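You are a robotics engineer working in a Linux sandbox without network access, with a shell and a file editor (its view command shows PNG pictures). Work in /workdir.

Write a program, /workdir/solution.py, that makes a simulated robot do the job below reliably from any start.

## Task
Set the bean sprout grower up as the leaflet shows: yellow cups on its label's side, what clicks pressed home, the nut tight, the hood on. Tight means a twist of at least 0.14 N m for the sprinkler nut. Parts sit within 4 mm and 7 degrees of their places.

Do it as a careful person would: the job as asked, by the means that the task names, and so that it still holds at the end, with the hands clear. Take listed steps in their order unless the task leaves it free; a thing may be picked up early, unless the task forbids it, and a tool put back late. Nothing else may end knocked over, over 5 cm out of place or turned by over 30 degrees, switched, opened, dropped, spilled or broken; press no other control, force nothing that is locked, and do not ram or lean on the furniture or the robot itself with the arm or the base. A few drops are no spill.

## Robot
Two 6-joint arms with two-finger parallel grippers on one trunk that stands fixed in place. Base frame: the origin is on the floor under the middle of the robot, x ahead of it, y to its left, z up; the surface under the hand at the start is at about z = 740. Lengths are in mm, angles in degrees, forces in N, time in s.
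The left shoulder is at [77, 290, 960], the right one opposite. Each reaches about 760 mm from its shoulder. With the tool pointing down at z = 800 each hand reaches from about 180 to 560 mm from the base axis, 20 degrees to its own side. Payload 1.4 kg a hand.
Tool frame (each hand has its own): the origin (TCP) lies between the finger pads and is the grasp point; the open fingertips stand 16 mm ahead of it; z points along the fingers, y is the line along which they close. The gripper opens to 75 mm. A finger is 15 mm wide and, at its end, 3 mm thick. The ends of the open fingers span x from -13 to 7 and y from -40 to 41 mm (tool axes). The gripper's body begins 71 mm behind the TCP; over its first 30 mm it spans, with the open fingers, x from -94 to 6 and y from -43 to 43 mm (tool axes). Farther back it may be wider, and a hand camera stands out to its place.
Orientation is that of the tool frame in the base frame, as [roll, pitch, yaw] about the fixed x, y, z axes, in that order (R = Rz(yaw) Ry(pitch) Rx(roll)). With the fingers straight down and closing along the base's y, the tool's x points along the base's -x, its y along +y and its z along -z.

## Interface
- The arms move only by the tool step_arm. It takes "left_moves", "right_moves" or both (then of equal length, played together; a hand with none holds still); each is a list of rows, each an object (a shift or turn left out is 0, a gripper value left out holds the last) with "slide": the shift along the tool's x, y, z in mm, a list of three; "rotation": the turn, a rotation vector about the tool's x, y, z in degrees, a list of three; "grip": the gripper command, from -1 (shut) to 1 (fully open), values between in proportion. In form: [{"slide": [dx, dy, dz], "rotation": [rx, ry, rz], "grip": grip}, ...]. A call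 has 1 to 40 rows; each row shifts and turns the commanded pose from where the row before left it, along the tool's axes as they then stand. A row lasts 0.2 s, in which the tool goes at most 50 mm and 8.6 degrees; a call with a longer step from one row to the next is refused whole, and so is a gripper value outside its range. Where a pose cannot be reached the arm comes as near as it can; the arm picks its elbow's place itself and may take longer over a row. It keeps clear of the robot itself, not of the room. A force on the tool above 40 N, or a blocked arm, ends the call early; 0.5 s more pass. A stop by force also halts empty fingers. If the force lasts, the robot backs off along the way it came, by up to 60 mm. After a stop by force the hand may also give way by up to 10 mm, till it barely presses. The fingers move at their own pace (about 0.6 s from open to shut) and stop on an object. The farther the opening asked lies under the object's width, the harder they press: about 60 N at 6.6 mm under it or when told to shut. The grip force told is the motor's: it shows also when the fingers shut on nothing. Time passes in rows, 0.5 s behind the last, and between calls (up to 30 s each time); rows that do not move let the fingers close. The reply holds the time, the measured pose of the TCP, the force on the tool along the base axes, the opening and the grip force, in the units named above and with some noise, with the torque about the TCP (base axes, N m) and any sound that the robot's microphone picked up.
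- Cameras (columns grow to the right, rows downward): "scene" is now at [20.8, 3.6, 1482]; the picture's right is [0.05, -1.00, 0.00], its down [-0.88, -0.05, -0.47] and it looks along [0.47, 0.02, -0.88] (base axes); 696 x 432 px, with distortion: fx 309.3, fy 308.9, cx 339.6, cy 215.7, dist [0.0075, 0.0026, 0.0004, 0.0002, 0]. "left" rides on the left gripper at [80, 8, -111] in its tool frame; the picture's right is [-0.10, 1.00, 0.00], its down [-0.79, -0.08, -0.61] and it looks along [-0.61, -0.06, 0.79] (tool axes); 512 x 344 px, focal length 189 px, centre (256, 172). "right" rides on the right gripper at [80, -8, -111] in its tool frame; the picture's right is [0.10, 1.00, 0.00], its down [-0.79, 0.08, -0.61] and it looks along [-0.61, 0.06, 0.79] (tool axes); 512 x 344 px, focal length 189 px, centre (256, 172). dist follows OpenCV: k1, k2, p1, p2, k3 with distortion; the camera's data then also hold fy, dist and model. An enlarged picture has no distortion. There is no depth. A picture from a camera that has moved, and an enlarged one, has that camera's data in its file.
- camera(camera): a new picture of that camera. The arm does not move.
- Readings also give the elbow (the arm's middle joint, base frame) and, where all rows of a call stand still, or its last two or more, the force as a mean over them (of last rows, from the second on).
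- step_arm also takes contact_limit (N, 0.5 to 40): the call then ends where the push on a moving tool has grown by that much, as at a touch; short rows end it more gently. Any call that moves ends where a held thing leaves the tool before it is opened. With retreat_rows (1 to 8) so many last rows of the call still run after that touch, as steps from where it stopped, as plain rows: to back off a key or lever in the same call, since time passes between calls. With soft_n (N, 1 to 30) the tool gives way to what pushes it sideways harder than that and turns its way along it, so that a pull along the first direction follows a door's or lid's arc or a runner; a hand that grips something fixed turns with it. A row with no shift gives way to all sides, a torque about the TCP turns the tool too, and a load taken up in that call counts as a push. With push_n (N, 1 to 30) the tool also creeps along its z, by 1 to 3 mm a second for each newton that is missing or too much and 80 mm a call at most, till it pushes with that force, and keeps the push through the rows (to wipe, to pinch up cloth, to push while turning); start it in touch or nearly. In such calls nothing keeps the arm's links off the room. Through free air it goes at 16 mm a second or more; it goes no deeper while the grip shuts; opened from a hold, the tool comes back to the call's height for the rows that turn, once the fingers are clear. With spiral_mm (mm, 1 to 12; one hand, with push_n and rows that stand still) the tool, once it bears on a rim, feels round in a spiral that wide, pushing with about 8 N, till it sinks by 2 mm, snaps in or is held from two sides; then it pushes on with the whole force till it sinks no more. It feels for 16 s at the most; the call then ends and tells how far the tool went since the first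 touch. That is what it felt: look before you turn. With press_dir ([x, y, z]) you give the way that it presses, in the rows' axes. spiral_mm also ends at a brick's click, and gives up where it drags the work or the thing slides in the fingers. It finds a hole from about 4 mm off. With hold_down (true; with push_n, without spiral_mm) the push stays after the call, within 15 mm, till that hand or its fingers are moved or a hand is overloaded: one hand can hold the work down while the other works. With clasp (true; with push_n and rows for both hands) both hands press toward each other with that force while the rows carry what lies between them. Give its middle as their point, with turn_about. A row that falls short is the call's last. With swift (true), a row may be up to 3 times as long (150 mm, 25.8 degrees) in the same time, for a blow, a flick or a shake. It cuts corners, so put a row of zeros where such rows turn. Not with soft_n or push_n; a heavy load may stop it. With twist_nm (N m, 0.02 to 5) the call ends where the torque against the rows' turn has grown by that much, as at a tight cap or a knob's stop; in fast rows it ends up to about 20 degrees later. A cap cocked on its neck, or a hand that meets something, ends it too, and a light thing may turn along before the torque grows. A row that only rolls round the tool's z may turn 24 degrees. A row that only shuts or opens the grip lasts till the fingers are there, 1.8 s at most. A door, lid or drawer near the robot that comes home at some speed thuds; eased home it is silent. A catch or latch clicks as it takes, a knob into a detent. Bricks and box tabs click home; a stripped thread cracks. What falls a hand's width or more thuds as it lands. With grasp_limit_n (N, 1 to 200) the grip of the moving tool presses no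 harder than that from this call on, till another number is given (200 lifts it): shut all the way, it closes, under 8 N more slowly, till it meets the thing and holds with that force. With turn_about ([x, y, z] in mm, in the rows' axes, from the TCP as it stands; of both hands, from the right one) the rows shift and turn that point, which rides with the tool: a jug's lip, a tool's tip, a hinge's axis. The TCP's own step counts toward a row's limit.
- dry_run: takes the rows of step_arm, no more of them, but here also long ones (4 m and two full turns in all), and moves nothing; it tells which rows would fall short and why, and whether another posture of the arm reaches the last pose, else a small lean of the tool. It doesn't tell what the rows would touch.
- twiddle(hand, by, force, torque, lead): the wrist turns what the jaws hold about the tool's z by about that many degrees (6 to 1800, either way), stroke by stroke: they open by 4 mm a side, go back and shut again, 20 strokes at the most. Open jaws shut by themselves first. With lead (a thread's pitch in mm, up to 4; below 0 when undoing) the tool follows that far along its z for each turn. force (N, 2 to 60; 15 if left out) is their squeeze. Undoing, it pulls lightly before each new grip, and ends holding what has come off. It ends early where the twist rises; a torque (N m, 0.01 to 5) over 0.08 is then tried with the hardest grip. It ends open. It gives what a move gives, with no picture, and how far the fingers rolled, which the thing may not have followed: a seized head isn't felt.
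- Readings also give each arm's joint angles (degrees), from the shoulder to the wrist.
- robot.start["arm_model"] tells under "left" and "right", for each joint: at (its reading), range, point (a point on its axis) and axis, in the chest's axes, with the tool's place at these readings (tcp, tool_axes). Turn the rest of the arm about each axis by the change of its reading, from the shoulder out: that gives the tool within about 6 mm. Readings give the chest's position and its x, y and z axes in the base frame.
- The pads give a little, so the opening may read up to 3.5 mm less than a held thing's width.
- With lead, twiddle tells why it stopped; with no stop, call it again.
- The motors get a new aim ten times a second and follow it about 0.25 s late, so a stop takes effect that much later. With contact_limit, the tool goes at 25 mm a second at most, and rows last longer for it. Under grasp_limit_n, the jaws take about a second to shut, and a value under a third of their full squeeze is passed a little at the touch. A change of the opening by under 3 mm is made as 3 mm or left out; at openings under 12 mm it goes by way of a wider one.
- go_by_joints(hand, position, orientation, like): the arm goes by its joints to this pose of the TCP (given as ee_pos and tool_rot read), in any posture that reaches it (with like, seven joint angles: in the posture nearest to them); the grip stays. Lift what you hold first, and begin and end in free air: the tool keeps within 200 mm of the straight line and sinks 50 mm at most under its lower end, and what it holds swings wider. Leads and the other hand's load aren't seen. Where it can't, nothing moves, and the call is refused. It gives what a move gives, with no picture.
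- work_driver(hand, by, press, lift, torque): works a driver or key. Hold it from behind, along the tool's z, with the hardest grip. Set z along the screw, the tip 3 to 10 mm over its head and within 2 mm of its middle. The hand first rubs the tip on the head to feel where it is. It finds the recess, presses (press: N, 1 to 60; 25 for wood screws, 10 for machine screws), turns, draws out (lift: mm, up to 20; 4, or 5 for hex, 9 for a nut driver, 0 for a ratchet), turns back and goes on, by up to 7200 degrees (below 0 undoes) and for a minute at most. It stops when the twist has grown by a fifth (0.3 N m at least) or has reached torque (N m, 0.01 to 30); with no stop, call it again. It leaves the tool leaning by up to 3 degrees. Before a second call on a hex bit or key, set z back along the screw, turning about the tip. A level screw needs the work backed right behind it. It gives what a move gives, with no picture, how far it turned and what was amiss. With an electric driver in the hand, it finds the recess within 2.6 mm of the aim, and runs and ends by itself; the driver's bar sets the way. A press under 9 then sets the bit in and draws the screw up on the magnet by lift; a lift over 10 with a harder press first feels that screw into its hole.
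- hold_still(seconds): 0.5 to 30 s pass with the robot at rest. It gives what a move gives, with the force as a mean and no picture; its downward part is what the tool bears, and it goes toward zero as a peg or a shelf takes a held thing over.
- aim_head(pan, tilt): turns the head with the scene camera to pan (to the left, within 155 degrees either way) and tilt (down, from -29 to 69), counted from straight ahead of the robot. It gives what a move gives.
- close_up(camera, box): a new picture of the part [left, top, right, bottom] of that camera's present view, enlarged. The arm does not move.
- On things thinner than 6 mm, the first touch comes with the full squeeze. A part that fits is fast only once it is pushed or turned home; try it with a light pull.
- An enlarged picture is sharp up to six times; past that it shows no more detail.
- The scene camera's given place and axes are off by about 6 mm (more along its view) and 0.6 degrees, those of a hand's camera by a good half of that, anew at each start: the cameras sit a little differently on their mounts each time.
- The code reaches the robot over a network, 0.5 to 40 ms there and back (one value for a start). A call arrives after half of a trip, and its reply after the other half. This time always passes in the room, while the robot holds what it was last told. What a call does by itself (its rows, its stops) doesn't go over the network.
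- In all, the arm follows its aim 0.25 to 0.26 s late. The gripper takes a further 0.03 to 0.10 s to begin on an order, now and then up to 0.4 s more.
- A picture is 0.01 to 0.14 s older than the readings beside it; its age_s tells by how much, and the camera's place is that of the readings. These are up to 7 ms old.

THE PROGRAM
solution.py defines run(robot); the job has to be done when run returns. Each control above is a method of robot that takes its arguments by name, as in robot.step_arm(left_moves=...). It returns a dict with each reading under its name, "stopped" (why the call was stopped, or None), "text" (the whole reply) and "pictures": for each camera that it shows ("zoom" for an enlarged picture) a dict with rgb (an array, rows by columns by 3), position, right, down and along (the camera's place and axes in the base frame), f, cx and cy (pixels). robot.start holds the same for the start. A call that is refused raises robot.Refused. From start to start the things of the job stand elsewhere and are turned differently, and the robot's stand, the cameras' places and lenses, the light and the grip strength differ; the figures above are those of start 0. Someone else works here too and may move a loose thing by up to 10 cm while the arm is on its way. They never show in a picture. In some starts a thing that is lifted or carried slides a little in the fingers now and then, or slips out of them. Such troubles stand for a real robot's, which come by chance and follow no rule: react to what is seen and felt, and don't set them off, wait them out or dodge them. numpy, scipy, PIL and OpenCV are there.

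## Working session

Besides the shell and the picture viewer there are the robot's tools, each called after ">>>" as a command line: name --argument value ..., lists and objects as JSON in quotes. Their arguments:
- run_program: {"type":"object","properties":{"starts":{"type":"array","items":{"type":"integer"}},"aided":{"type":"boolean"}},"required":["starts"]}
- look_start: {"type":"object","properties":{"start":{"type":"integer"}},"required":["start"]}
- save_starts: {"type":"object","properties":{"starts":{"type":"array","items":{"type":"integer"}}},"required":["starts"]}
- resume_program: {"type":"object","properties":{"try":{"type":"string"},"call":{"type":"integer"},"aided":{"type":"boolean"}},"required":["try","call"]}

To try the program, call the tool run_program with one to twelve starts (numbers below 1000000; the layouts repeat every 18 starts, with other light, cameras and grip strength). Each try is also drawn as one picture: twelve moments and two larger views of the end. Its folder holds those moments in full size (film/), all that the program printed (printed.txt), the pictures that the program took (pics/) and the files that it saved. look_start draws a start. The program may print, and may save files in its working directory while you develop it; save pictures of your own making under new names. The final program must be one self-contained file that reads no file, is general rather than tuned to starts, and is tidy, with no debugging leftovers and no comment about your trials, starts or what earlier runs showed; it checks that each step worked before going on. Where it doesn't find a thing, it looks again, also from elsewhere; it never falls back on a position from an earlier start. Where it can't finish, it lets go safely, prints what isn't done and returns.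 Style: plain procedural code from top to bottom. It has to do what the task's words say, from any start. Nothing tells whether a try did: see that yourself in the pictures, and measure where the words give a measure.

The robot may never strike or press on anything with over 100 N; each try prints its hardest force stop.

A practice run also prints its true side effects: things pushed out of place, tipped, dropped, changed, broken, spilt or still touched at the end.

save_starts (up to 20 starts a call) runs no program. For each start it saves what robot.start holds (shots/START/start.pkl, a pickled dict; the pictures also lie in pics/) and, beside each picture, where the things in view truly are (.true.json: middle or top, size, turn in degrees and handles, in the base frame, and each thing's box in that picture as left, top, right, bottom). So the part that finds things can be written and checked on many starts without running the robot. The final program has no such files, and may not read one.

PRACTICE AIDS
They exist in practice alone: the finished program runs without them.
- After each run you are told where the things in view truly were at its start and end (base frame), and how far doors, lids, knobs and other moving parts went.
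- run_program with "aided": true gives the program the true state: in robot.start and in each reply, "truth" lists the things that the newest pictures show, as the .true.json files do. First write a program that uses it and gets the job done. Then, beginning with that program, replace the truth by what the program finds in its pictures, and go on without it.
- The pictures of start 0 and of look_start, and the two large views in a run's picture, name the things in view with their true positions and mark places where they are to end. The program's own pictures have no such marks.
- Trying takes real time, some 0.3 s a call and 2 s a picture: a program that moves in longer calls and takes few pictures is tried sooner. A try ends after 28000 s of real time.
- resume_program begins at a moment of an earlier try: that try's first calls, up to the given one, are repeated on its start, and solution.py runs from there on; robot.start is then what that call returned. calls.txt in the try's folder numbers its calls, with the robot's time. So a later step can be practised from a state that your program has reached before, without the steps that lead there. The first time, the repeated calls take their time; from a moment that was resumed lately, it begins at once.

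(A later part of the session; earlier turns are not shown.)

```bash
cd /workdir; head -40 /tmp/top.log | cut -c1-100; for r in runs/044_*; do echo "--- $r"; grep -E "thread|stroke |heard|TROUBLE|=====" $r/trace.txt | awk '/===== nut/{on=1} /===== hood/{on=0} on' | awk '/thread/{printf "g%.1f/%.0f ", $6,$8} /stroke /{printf "(%s s%d t%.2f) ", $6,$8,$10} /heard/{printf "<%s> ", $NF} /TROUBLE/{printf "TR! "}'; echo; done | cut -c1-900
```

```text
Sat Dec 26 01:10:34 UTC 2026
%Cpu(s): 51.2 us,  0.0 sy,  0.0 ni, 48.8 id,  0.0 wa,  0.0 hi,  0.0 si,  0.0 st 
MiB Mem :   3984.7 total,   3157.3 free,    659.0 used,    422.7 buff/cache     
MiB Swap:      0.0 total,      0.0 free,      0.0 used.   3325.7 avail Mem 

  PID USER      PR  NI    VIRT    RES    SHR S  %CPU  %MEM     TIME+ COMMAND
10470 agent     20   0  531312 213992  57684 R  99.1   5.2   0:03.95 python3.13
    1 root      10 -10   71380  17560   9916 S   0.0   0.4   2:41.28 process_a+
    2 root      20   0       0      0      0 S   0.0   0.0   0:00.01 kthreadd
    3 root      20   0       0      0      0 S   0.0   0.0   0:00.00 pool_work+
    4 root       0 -20       0      0      0 I   0.0   0.0   0:00.00 kworker/R+
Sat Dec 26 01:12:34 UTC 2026
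%Cpu(s): 97.7 us,  0.0 sy,  0.0 ni,  0.0 id,  0.0 wa,  0.0 hi,  0.0 si,  2.3 st 
MiB Mem :   3984.7 total,   2184.6 free,   1586.4 used,    468.4 buff/cache     
MiB Swap:      0.0 total,      0.0 free,      0.0 used.   2398.4 avail Mem 

  PID USER      PR  NI    VIRT    RES    SHR S  %CPU  %MEM     TIME+ COMMAND
10479 agent     20   0  591728 201788  59368 R  56.9   4.9   0:40.40 python3.13
10537 agent     20   0  506388 186280  54968 R  47.4   4.6   0:00.92 python3.13
10521 agent     20   0  529576 211624  58044 R  42.7   5.2   0:06.26 python3.13
10529 agent     20   0  546364 229016  57648 R  42.7   5.6   0:03.90 python3.13
   43 root      39  19       0      0      0 R   4.7   0.0   0:03.31 khugepaged
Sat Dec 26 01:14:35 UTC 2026
%Cpu(s): 95.7 us,  2.2 sy,  0.0 ni,  0.0 id,  0.0 wa,  0.0 hi,  0.0 si,  2.2 st 
MiB Mem :   3984.7 total,   1451.5 free,   2268.2 used,    520.8 buff/cache     
MiB Swap:      0.0 total,      0.0 free,      0.0 used.   1716.5 avail Mem 

  PID USER      PR  NI    VIRT    RES    SHR S  %CPU  %MEM     TIME+ COMMAND
10513 agent     20   0  591736 201868  59444 R  27.6   4.9   0:39.95 python3.13
10572 agent     20   0  593568 203596  59496 R  27.6   5.0   0:12.61 python3.13
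10479 agent     20   0  599104 209232  59496 R  23.0   5.1   0:54.60 python3.13
10529 agent     20   0  592444 202344  59200 R  23.0   5.0   0:34.90 python3.13
10537 agent     20   0  591736 201948  59540 R  23.0   4.9   0:33.59 python3.13
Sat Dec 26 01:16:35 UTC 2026
%Cpu(s): 34.1 us,  4.9 sy,  0.0 ni, 43.9 id,  0.0 wa,  0.0 hi,  2.4 si, 14.6 st 
MiB Mem :   3984.7 total,   1398.5 free,   2307.0 used,    535.6 buff/cache     
MiB Swap:      0.0 total,      0.0 free,      0.0 used.   1677.7 avail Mem 

  PID USER      PR  NI    VIRT    RES    SHR S  %CPU  %MEM     TIME+ COMMAND
10513 agent     20   0  591736 202016  59508 R  59.2   5.0   0:50.08 python3.13
--- runs/044_start54
g7.6/-1 (100 s6 t0.12) g7.6/-1 (108 s6 t0.04) g7.2/86 (110 s6 t0.07) g7.1/84 (109 s6 t0.08) g6.8/82 (114 s6 t0.08) g6.4/79 (109 s6 t0.09) g6.0/76 (107 s6 t0.05) g5.8/74 (109 s6 t0.08) g5.5/74 (109 s6 t0.04) g5.1/72 (113 s6 t0.07) g4.7/69 (109 s6 t0.08) g4.3/66 (107 s6 t0.05) g4.1/63 (111 s6 t0.10) g3.7/63 (109 s6 t0.06) g3.7/59 (113 s6 t0.08) g3.2/57 (109 s6 t0.07) g2.8/54 (105 s6 t0.05) g2.4/52 (122 s6 t0.08) g2.1/48 (108 s6 t0.07) g1.4/46 (113 s6 t0.08) g1.0/43 (110 s6 t0.06) g0.5/39 (107 s6 t0.22) g0.4/19 TR! g0.2/14 (104 s18 t0.20) g-0.1/39 (39 s22 t0.27) g-0.5/16 (102 s26 t0.14) g-0.2/35 (35 s30 t0.23) g0.0/9 (99 s34 t0.24) g0.5/34 (34 s38 t0.34) g0.7/8 (8 s38 t0.13) g0.7/4 (4 s38 t0.10) g0.7/2 
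--- runs/044_start56

--- runs/044_start57

--- runs/044_start60
g8.1/8 (94 s6 t0.05) g7.6/10 (72 s6 t0.11) g7.4/18 (77 s6 t0.12) g7.1/25 (70 s6 t0.13) g7.0/33 (74 s6 t0.11) g6.6/32 (75 s6 t0.11) g6.2/35 (72 s6 t0.09) g6.1/39 (76 s6 t0.07) g5.8/36 (70 s6 t0.08) g5.7/40 (75 s6 t0.09) g5.5/37 (77 s6 t0.09) g5.2/35 (74 s6 t0.07) g4.9/32 (74 s6 t0.10) g4.8/37 (70 s6 t0.10) g4.5/37 (74 s6 t0.06) g4.3/36 (78 s6 t0.09) g4.0/34 (72 s6 t0.07) g4.0/37 (86 s6 t0.08) g3.6/36 (71 s6 t0.11) g3.6/38 (85 s6 t0.08) g3.2/34 (78 s6 t0.11) g3.1/36 TR! g2.4/22 (84 s6 t0.05) g2.5/25 (79 s6 t0.06) g2.4/32 (84 s6 t0.09) g2.1/33 (76 s6 t0.05) g1.7/42 (72 s6 t0.05) g1.6/36 (87 s6 t0.06) g1.3/36 (71 s6 t0.09) g1.1/40 (75 s6 t0.06) g0.8/37 (77 s6 t0.05) g0.6/53 TR! g0.4/49 (63 s6 t0.17) g0.5/34 TR! <-1.3]> <['heard=pop']> TR! <1.6]> <['heard=snap']> g0.2/14 (71 s18 t0.11) g0.2/61 (61 s22 t0.25) g0.0/30 (30 s26 t0.17) g0.1/10 (66 s30 t0.33) g0.2/55 (55 s30 t0.28) g0.2/12 (12 s30 
--- runs/044_start62
g8.9/-1 (147 s6 t0.07) g8.6/85 (144 s6 t0.03) g7.8/81 (142 s6 t0.10) g7.3/76 (148 s6 t0.13) g6.8/71 (158 s6 t0.06) g6.3/67 (145 s6 t0.07) g5.8/62 (144 s6 t0.03) g5.2/57 (144 s6 t0.04) g4.2/52 (149 s6 t0.07) g4.1/47 (158 s6 t0.05) g3.5/42 (145 s6 t0.08) g2.9/37 (143 s6 t0.05) g2.4/32 (143 s6 t0.07) g1.9/29 (148 s6 t0.07) g1.3/24 (147 s6 t0.04) g1.2/20 (146 s6 t0.10) g0.7/15 TR! g0.5/77 TR! g0.2/71 (71 s18 t0.32) g0.2/32 (32 s18 t0.22) g0.1/15 (15 s18 t0.02) g-0.3/10 (10 s18 t0.15) g-0.2/4 (4 s18 t0.06) g-0.3/4 (4 s18 t0.09) g-0.3/3 
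--- runs/044_start63
g7.9/-1 (156 s6 t0.06) g7.3/85 (145 s6 t0.08) g6.9/82 (144 s6 t0.07) g6.4/75 (143 s6 t0.10) g5.9/70 (149 s6 t0.08) g5.3/66 (158 s6 t0.07) g4.8/61 (145 s6 t0.07) g4.3/56 (144 s6 t0.06) g3.7/51 (142 s6 t0.07) g3.2/46 (150 s6 t0.08) g2.8/41 (159 s6 t0.04) g2.1/36 (145 s6 t0.10) g2.0/31 (145 s6 t0.07) g1.5/26 (142 s6 t0.08) g1.1/21 (149 s6 t0.06) g0.7/16 (159 s6 t0.12) g0.2/8 (98 s18 t0.08) g-0.2/42 (42 s22 t0.10) g-0.1/20 (110 s26 t0.36) g0.6/29 (29 s26 t0.07) g0.7/10 (10 s26 t0.14) g0.8/3 
--- runs/044_start64
g8.0/2 (89 s6 t0.09) g7.6/3 TR! <-0.6]> <['heard=pop']> TR! TR! <15.8]> <['heard=snap']> g6.9/86 (83 s6 t0.09) g7.3/-1 TR! g7.2/85 (90 s6 t0.05) g6.8/86 (108 s6 t0.06) g6.5/-0 (87 s6 t0.08) g6.2/-1 (108 s6 t0.06) g6.0/4 (87 s6 t0.07) g5.4/23 (107 s6 t0.07) g5.1/30 (111 s6 t0.08) g4.8/29 (109 s6 t0.08) g4.6/32 (114 s6 t0.07) g4.1/29 (109 s6 t0.07) g3.7/35 TR! g3.4/34 (83 s6 t0.08) g3.2/36 (110 s6 t0.07) g2.8/32 (108 s6 t0.04) g2.6/36 (113 s6 t0.10) g2.4/32 (109 s6 t0.11) g1.9/29 (104 s6 t0.06) g1.5/36 (86 s6 t0.03) g1.3/34 (107 s6 t0.11) g1.1/54 (90 s6 t0.08) g0.7/48 TR! g0.6/45 (85 s6 t0.04) g0.5/32 (88 s6 t0.17) g0.3/13 (94 s18 t0.25) g0.2/52 (52 s22 t0.33) g-0.0/21 (21 s22 t0.22) g-0.0/6 (6 s22 t0.08) g-0.1/3 
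--- runs/044_start66
g7.7/0 (152 s6 t0.08) g7.2/-4 (146 s6 t0.11) g6.6/82 (144 s6 t0.06) g6.0/78 (142 s6 t0.10) g5.6/75 (149 s6 t0.07) g5.3/72 (158 s6 t0.09) g4.8/68 (146 s6 t0.07) g4.3/63 (145 s6 t0.07) g3.7/60 (142 s6 t0.06) g3.1/57 (149 s6 t0.09) g3.0/53 (158 s6 t0.09) g3.0/52 (147 s6 t0.05) g2.5/48 (145 s6 t0.08) g2.2/46 (141 s6 t0.07) g1.5/44 TR! <-0.1]> <['heard=pop']> TR! <['heard=snap']> g0.6/32 (135 s6 t0.12) g0.5/31 (143 s6 t0.07) g0.0/15 (105 s18 t0.23) g-0.7/40 (40 s22 t0.32) g-0.7/12 (12 s22 t0.26) g-1.0/1 
--- runs/044_start67
g7.6/-1 (155 s6 t0.08) g7.1/84 (144 s6 t0.07) g6.6/79 (143 s6 t0.03) g6.1/75 TR! <1.0]> <['heard=pop']> TR! TR! <26.5]> <['heard=snap']> TR! g6.9/78 TR! g6.2/75 (146 s6 t0.07) g6.3/70 (146 s6 t0.07) g6.1/67 (145 s6 t0.04) g5.8/64 (144 s6 t0.06) g5.3/59 (142 s6 t0.05) g4.8/54 (149 s6 t0.09) g4.3/50 (158 s6 t0.05) g3.6/46 (146 s6 t0.05) g3.1/42 (145 s6 t0.05) g2.7/38 (142 s6 t0.05) g2.1/32 (149 s6 t0.09) g1.9/11 (158 s6 t0.05) g1.2/25 (145 s6 t0.03) g0.7/19 TR! g0.3/-3 TR! g-0.3/66 (66 s18 t0.35) g-0.6/32 (32 s18 t0.24) g-0.7/16 (16 s18 t0.19) g-0.7/4 (5 s18 t0.04) g-0.6/3 
--- runs/044_start69
g8.2/86 (91 s6 t0.08) g7.8/2 (108 s6 t0.06) g7.8/-0 (107 s6 t0.06) g7.3/86 (109 s6 t0.10) g6.9/83 (108 s6 t0.08) g6.4/85 (112 s6 t0.08) g6.3/84 (109 s6 t0.09) g6.0/82 (107 s6 t0.10) g5.7/81 (109 s6 t0.06) g5.4/82 (108 s6 t0.06) g5.1/79 (112 s6 t0.05) g4.7/77 (109 s6 t0.11) g4.3/75 (107 s6 t0.05) g4.0/74 (109 s6 t0.04) g3.7/72 (109 s6 t0.06) g3.2/71 (112 s6 t0.06) g2.9/69 (108 s6 t0.07) g2.5/68 (106 s6 t0.07) g2.2/65 (111 s6 t0.10) g1.9/63 (108 s6 t0.09) g1.5/61 (113 s6 t0.14) g1.1/60 (108 s6 t0.09) g0.8/46 TR! g0.8/38 TR! g0.5/24 TR! g0.6/18 TR! g0.4/9 TR! g0.3/86 TR! g0.2/72 (72 s18 t0.16) g-0.1/18 (108 s22 t0.24) g-0.2/34 (34 s26 t0.25) g0.0/6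 (96 s30 t0.22) g0.6/18 (108 s34 t0.32) g0.5/30 (30 s34 t0.37) g0.3/7 (7 s34 t0.28) g0.5/2 
--- runs/044_start70
g8.3/1 (98 s6 t0.11) g8.2/-3 (108 s6 t0.07) g7.8/84 (113 s6 t0.08) g7.5/82 (109 s6 t0.08) g7.1/78 (107 s6 t0.05) g6.6/75 (110 s6 t0.06) g6.2/65 (108 s6 t0.09) g5.8/62 (113 s6 t0.06) g5.4/58 (109 s6 t0.08) g5.0/56 (106 s6 t0.07) g4.6/53 (110 s6 t0.11) g4.2/50 (108 s6 t0.09) g3.8/49 (113 s6 t0.06) g3.5/47 (109 s6 t0.10) g3.1/48 (107 s6 t0.10) g2.9/48 (110 s6 t0.06) g2.4/45 (108 s6 t0.12) g2.1/46 (113 s6 t0.10) g1.9/52 (109 s6 t0.07) g1.4/49 (107 s6 t0.08) g0.9/47 (110 s6 t0.05) g0.6/45 (108 s6 t0.17) g0.4/26 TR! g0.2/18 (108 s18 t0.26) g-0.0/42 (42 s22 t0.27) g-0.1/11 (101 s26 t0.23) g-0.2/20 (97 s30 t0.36) g0.3/46 (46 s30 t0.41) g0.6/11 (11 s30 t0.35) g0.5/-0 
--- runs/044_start71
g7.6/-2 (101 s6 t0.06) g7.3/84 (111 s6 t0.08) g6.9/81 (110 s6 t0.09) g6.8/78 (106 s6 t0.08) g6.5/74 (110 s6 t0.08) g6.3/68 (107 s6 t0.07) g6.0/65 (113 s6 t0.09) g5.7/61 (109 s6 t0.06) g5.4/59 (107 s6 t0.08) g5.2/60 (110 s6 t0.08) g4.9/58 (108 s6 t0.07) g4.6/56 (114 s6 t0.07) g4.0/57 (109 s6 t0.07) g3.7/56 (107 s6 t0.07) g3.2/62 (110 s6 t0.11) g3.0/64 (108 s6 t0.06) g2.5/63 (114 s6 t0.08) g2.3/64 (110 s6 t0.05) g1.9/61 (107 s6 t0.09) g1.4/57 (110 s6 t0.07) g1.1/62 (108 s6 t0.07) g0.7/58 TR! g0.5/50 (82 s6 t0.04) g0.6/33 (96 s6 t0.24) g0.2/14 (96 s18 t0.18) g-0.2/36 (36 s22 t0.05) g-0.4/11 (101 s26 t0.19) g-0.1/27 (27 s30 t0.32) g0.2/3 
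```

```bash
cd /workdir; for s in 64 67 66 60; do echo "--- $s"; n=$(grep -n "heard=pop" runs/044_start$s/trace.txt | head -1 | cut -d: -f1); sed -n "$((n-9)),$((n+12))p" runs/044_start$s/trace.txt | grep -v "chi " | sed -E 's/ +/ /g' | cut -c1-230; done
```

```text
--- 64
[534 853s] v229 cross 0.43 [ 1.52 -2.85 -0.21] 93.13778736300073
[534 853s] thread 7.63 gap 7.61 skew 3.2 {} rel 0
[535 855s] miss [1.8 1.25 0.34]
[536 856s] miss [-1.21 1.31 0.45]
[538 863s] REPLY step_arm stopped in row 18 (right hand): the held thing left the tool; the commanded pose is now the measured one []
[539 864s] TROUBLE the right arm was stopped: stopped in row 18 (right hand): the held thing left the tool; the commanded pose is now the measured one
[539 864s] ===== nut
[543 867s] travel right [ 230. -480. 1020.] len 607 lack 1.7
[544 870s] LAG [ 28.67 46.19 50.41 62.16 -29.79 -37.49] [-40.14 -0.64 94.75 84.35 -1.17 40.96] ['t: 869.8', 'heard: pop', 'stopped in row 8 (right hand): the held thing left the tool; the commanded pose is now the measured one'] [
[544 870s] REPLY step_arm stopped in row 8 (right hand): the held thing left the tool; the commanded pose is now the measured one ['heard=pop']
[545 870s] TROUBLE the right arm was stopped: stopped in row 8 (right hand): the held thing left the tool; the commanded pose is now the measured one
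[545 870s] ===== nut
[550 875s] travel right [ 230. -480. 1020.] len 487 lack 0.0
[553 880s] v230 retank 0.49 [ 0.28 -0. -0.11] -0.015046946239846065
[554 880s] v231 scenetank 0.52 [-0.03 0.1 -0.27] [-0.01 -0.01 0.11]
[554 880s] v232 placed 0.85 [-1.64 1.43 -0.05] [ 0.2 -0.47 17. ]
[556 880s] stock missing [] tank [527, 1, 774] 0; hood [529, -221, 813] 0; deck [526, 0, 804] 0; green cup [566, 42, 809] 0; green cup' [569, -39, 809] 0; yellow cup [487, -40, 809] 0; yellow cup' [486, 41, 809] 0; cross [530, 3, 
[556 880s] checkpoint nuton
[556 880s] strokes right 40 90.0 111
[556 880s] travel right [518.9 -28.48 923.57] len 543 lack 0.0
[558 888s] v233 sight 0.54 [-0.18 4.34 0.15] [ 0.17 0.08 -1.04] [3.11 2.69 2.76 0.44 0.52 0.67]
--- 67
[521 864s] miss [-3.31 -2.12 -1.55]
[522 866s] miss [ 0.89 -0.7 2.8 ]
[523 867s] miss [-0.46 -1.28 0.52]
[525 871s] LAG [-40.09 41.4 67.59 56.67 12.8 38.04] [-36.19 52.62 48.54 79.71 -19.65 -81.46] ['t: 870.8', 'stopped in row 5 (left hand): the held thing left the tool; the commanded pose is now the measured one'] [-0.7, 1.3, 0.2]
[525 871s] REPLY step_arm stopped in row 5 (left hand): the held thing left the tool; the commanded pose is now the measured one []
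[526 872s] TROUBLE the left arm was stopped: stopped in row 5 (left hand): the held thing left the tool; the commanded pose is now the measured one
[526 872s] ===== nut
[527 872s] travel left [ 230. 480. 1020.] len 561 lack 1.4
[528 875s] LAG [-28.22 35.81 64.85 68.01 9.94 27.19] [ 39.18 1.19 93.31 87.06 -0.01 -37.2 ] ['t: 875.3', 'heard: pop', 'stopped in row 7 (left hand): the held thing left the tool; the commanded pose is now the measured one'] [0.4,
[528 875s] REPLY step_arm stopped in row 7 (left hand): the held thing left the tool; the commanded pose is now the measured one ['heard=pop']
[529 876s] TROUBLE the left arm was stopped: stopped in row 7 (left hand): the held thing left the tool; the commanded pose is now the measured one
[529 876s] ===== nut
[531 878s] travel left [ 230. 480. 1020.] len 445 lack 0.0
[536 884s] v227 retank 0.40 [0.73 0.18 0.01] 0.13459490433502114
[537 884s] v228 retank 0.43 [ 4.19 0.16 -0.04] 0.07763857792233733
[538 884s] v229 scenetank 0.42 [ 1. -0.09 -0.18] [0.02 0.01 0.03]
[538 884s] v230 placed 0.70 [ 1.24 -3.14 0.92] [ 0.57 1.17 -0.14]
[540 884s] stock missing [] tank [433, 3, 775] 0; hood [434, -219, 813] 0; deck [434, 3, 804] 0; green cup [472, 42, 809] 0; green cup' [472, -37, 809] 0; yellow cup [392, -38, 809] 0; yellow cup' [392, 43, 809] 0; cross [434, 2, 
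[540 884s] checkpoint nuton
[540 884s] strokes left 20 43.5 162
[541 888s] travel left [418.34 -1.29 932.95] len 523 lack 0.0
[543 894s] v231 sight 0.40 [ 3.15 -1.64 -1.5 ] [-0.3 0.52 1.57] [2.94 2.94 2.41 0.48 0.49 0.69]
--- 66
[609 1036s] v246 cross 0.79 [ 0.17 -0.44 0.07] 133.37880205494955
[609 1036s] thread 1.40 gap 1.54 skew 44.0 {} rel 0
[610 1038s] miss [ 0.46 -0.27 0.02]
[612 1044s] LAG [ 31.7 40.26 70.8 49.03 -7.33 -26.41] [ 33.13 52.18 51.44 74.38 -20.2 -87.28] ['t: 1043.5', 'stopped in row 15 (right hand): the held thing left the tool; the commanded pose is now the measured one'] [0.6, 0.8, 0.8
[612 1044s] REPLY step_arm stopped in row 15 (right hand): the held thing left the tool; the commanded pose is now the measured one []
[613 1044s] TROUBLE the right arm was stopped: stopped in row 15 (right hand): the held thing left the tool; the commanded pose is now the measured one
[613 1044s] ===== nut
[617 1048s] travel right [ 230. -480. 1020.] len 535 lack 1.7
[618 1051s] LAG [ 20.65 33.55 69.42 60.07 -6.18 -16.67] [-40.84 -0.07 94.25 83.58 0.87 37.96] ['t: 1050.6', 'heard: pop', 'stopped in row 6 (right hand): the held thing left the tool; the commanded pose is now the measured one'] [
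[618 1051s] REPLY step_arm stopped in row 6 (right hand): the held thing left the tool; the commanded pose is now the measured one ['heard=pop']
[619 1051s] TROUBLE the right arm was stopped: stopped in row 6 (right hand): the held thing left the tool; the commanded pose is now the measured one
[619 1051s] ===== nut
[623 1055s] travel right [ 230. -480. 1020.] len 418 lack 0.0
[626 1059s] v247 retank 0.49 [-0.57 0.01 -0.08] -0.06606878133285837
[627 1059s] v248 scenetank 0.53 [ 0.01 -0.04 -0.09] [ 0.01 -0.01 0.02]
[627 1059s] v249 placed 0.83 [ 0.58 2.28 -3.21] [-0.49 -0.15 -2.11]
[629 1059s] stock missing [] tank [476, -53, 774] 0; hood [475, -275, 813] 0; deck [476, -54, 804] 0; green cup [515, -95, 809] 0; green cup' [517, -14, 809] 0; yellow cup [435, -92, 809] 0; yellow cup' [436, -12, 809] 0; cross [4
[629 1059s] checkpoint nuton
[629 1059s] strokes right 20 112.5 162
[629 1059s] travel right [475.49 -71.1 928.86] len 485 lack 0.0
[631 1067s] v250 sight 0.52 [-1.09 0.57 -0.96] [ 0.08 -0.21 0.29] [3.06 2.8 2.4 0.47 0.5 0.69]
--- 60
[810 1311s] v307 nut 0.74 [ 2.68 -1.42 -0.42] -27.730883221762177
[810 1311s] v308 cross 0.59 [ 1.82 -2.62 -0.48] 34.61432519923931
[810 1311s] thread 0.30 gap 0.49 skew 33.8 {} rel 0
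[811 1313s] miss [ 0.44 -0.2 0.24]
[813 1318s] REPLY step_arm stopped in row 14 (right hand): the held thing left the tool; the commanded pose is now the measured one []
[814 1319s] TROUBLE the right arm was stopped: stopped in row 14 (right hand): the held thing left the tool; the commanded pose is now the measured one
[814 1319s] ===== nut
[818 1322s] travel right [ 230. -480. 1020.] len 635 lack 0.4
[819 1326s] LAG [ 22.81 47.87 50.81 53.51 -28.69 -24.04] [-40.22 -1.3 95.89 86.17 2.91 42.02] ['t: 1326.0', 'heard: pop', 'stops so far: 4', 'stopped in row 9 (right hand): the held thing left the tool; the commanded pose is now t
[819 1326s] REPLY step_arm stopped in row 9 (right hand): the held thing left the tool; the commanded pose is now the measured one ['heard=pop']
[820 1327s] TROUBLE the right arm was stopped: stopped in row 9 (right hand): the held thing left the tool; the commanded pose is now the measured one
[820 1327s] ===== nut
[825 1331s] travel right [ 230. -480. 1020.] len 488 lack 0.0
[828 1336s] v309 retank 0.44 [-0.24 -0.3 -0.13] 0.01395840312559432
[829 1336s] v310 scenetank 0.48 [ 0.41 0.07 -0.72] [ 0.01 0.01 -0. ]
[829 1336s] v311 placed 0.79 [-1.88 4.02 -5.75] [-0.45 -0.3 19.17]
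[831 1336s] stock missing [] tank [584, -5, 774] 0; hood [586, -226, 813] 0; deck [586, -6, 804] 0; green cup [624, 36, 809] 0; green cup' [625, -47, 809] 0; yellow cup [544, -46, 809] 0; yellow cup' [546, 34, 809] 0; cross [585, 
[831 1336s] checkpoint nuton
[831 1336s] strokes right 50 81.0 99
[831 1336s] travel right [564.4 -37.05 911.45] len 565 lack 0.0
[833 1344s] v312 sight 0.45 [ 1.97 5.45 -0.66] [ 0.19 -0.46 -0.11] [3.04 2.63 2.99 0.43 0.54 0.68]
```

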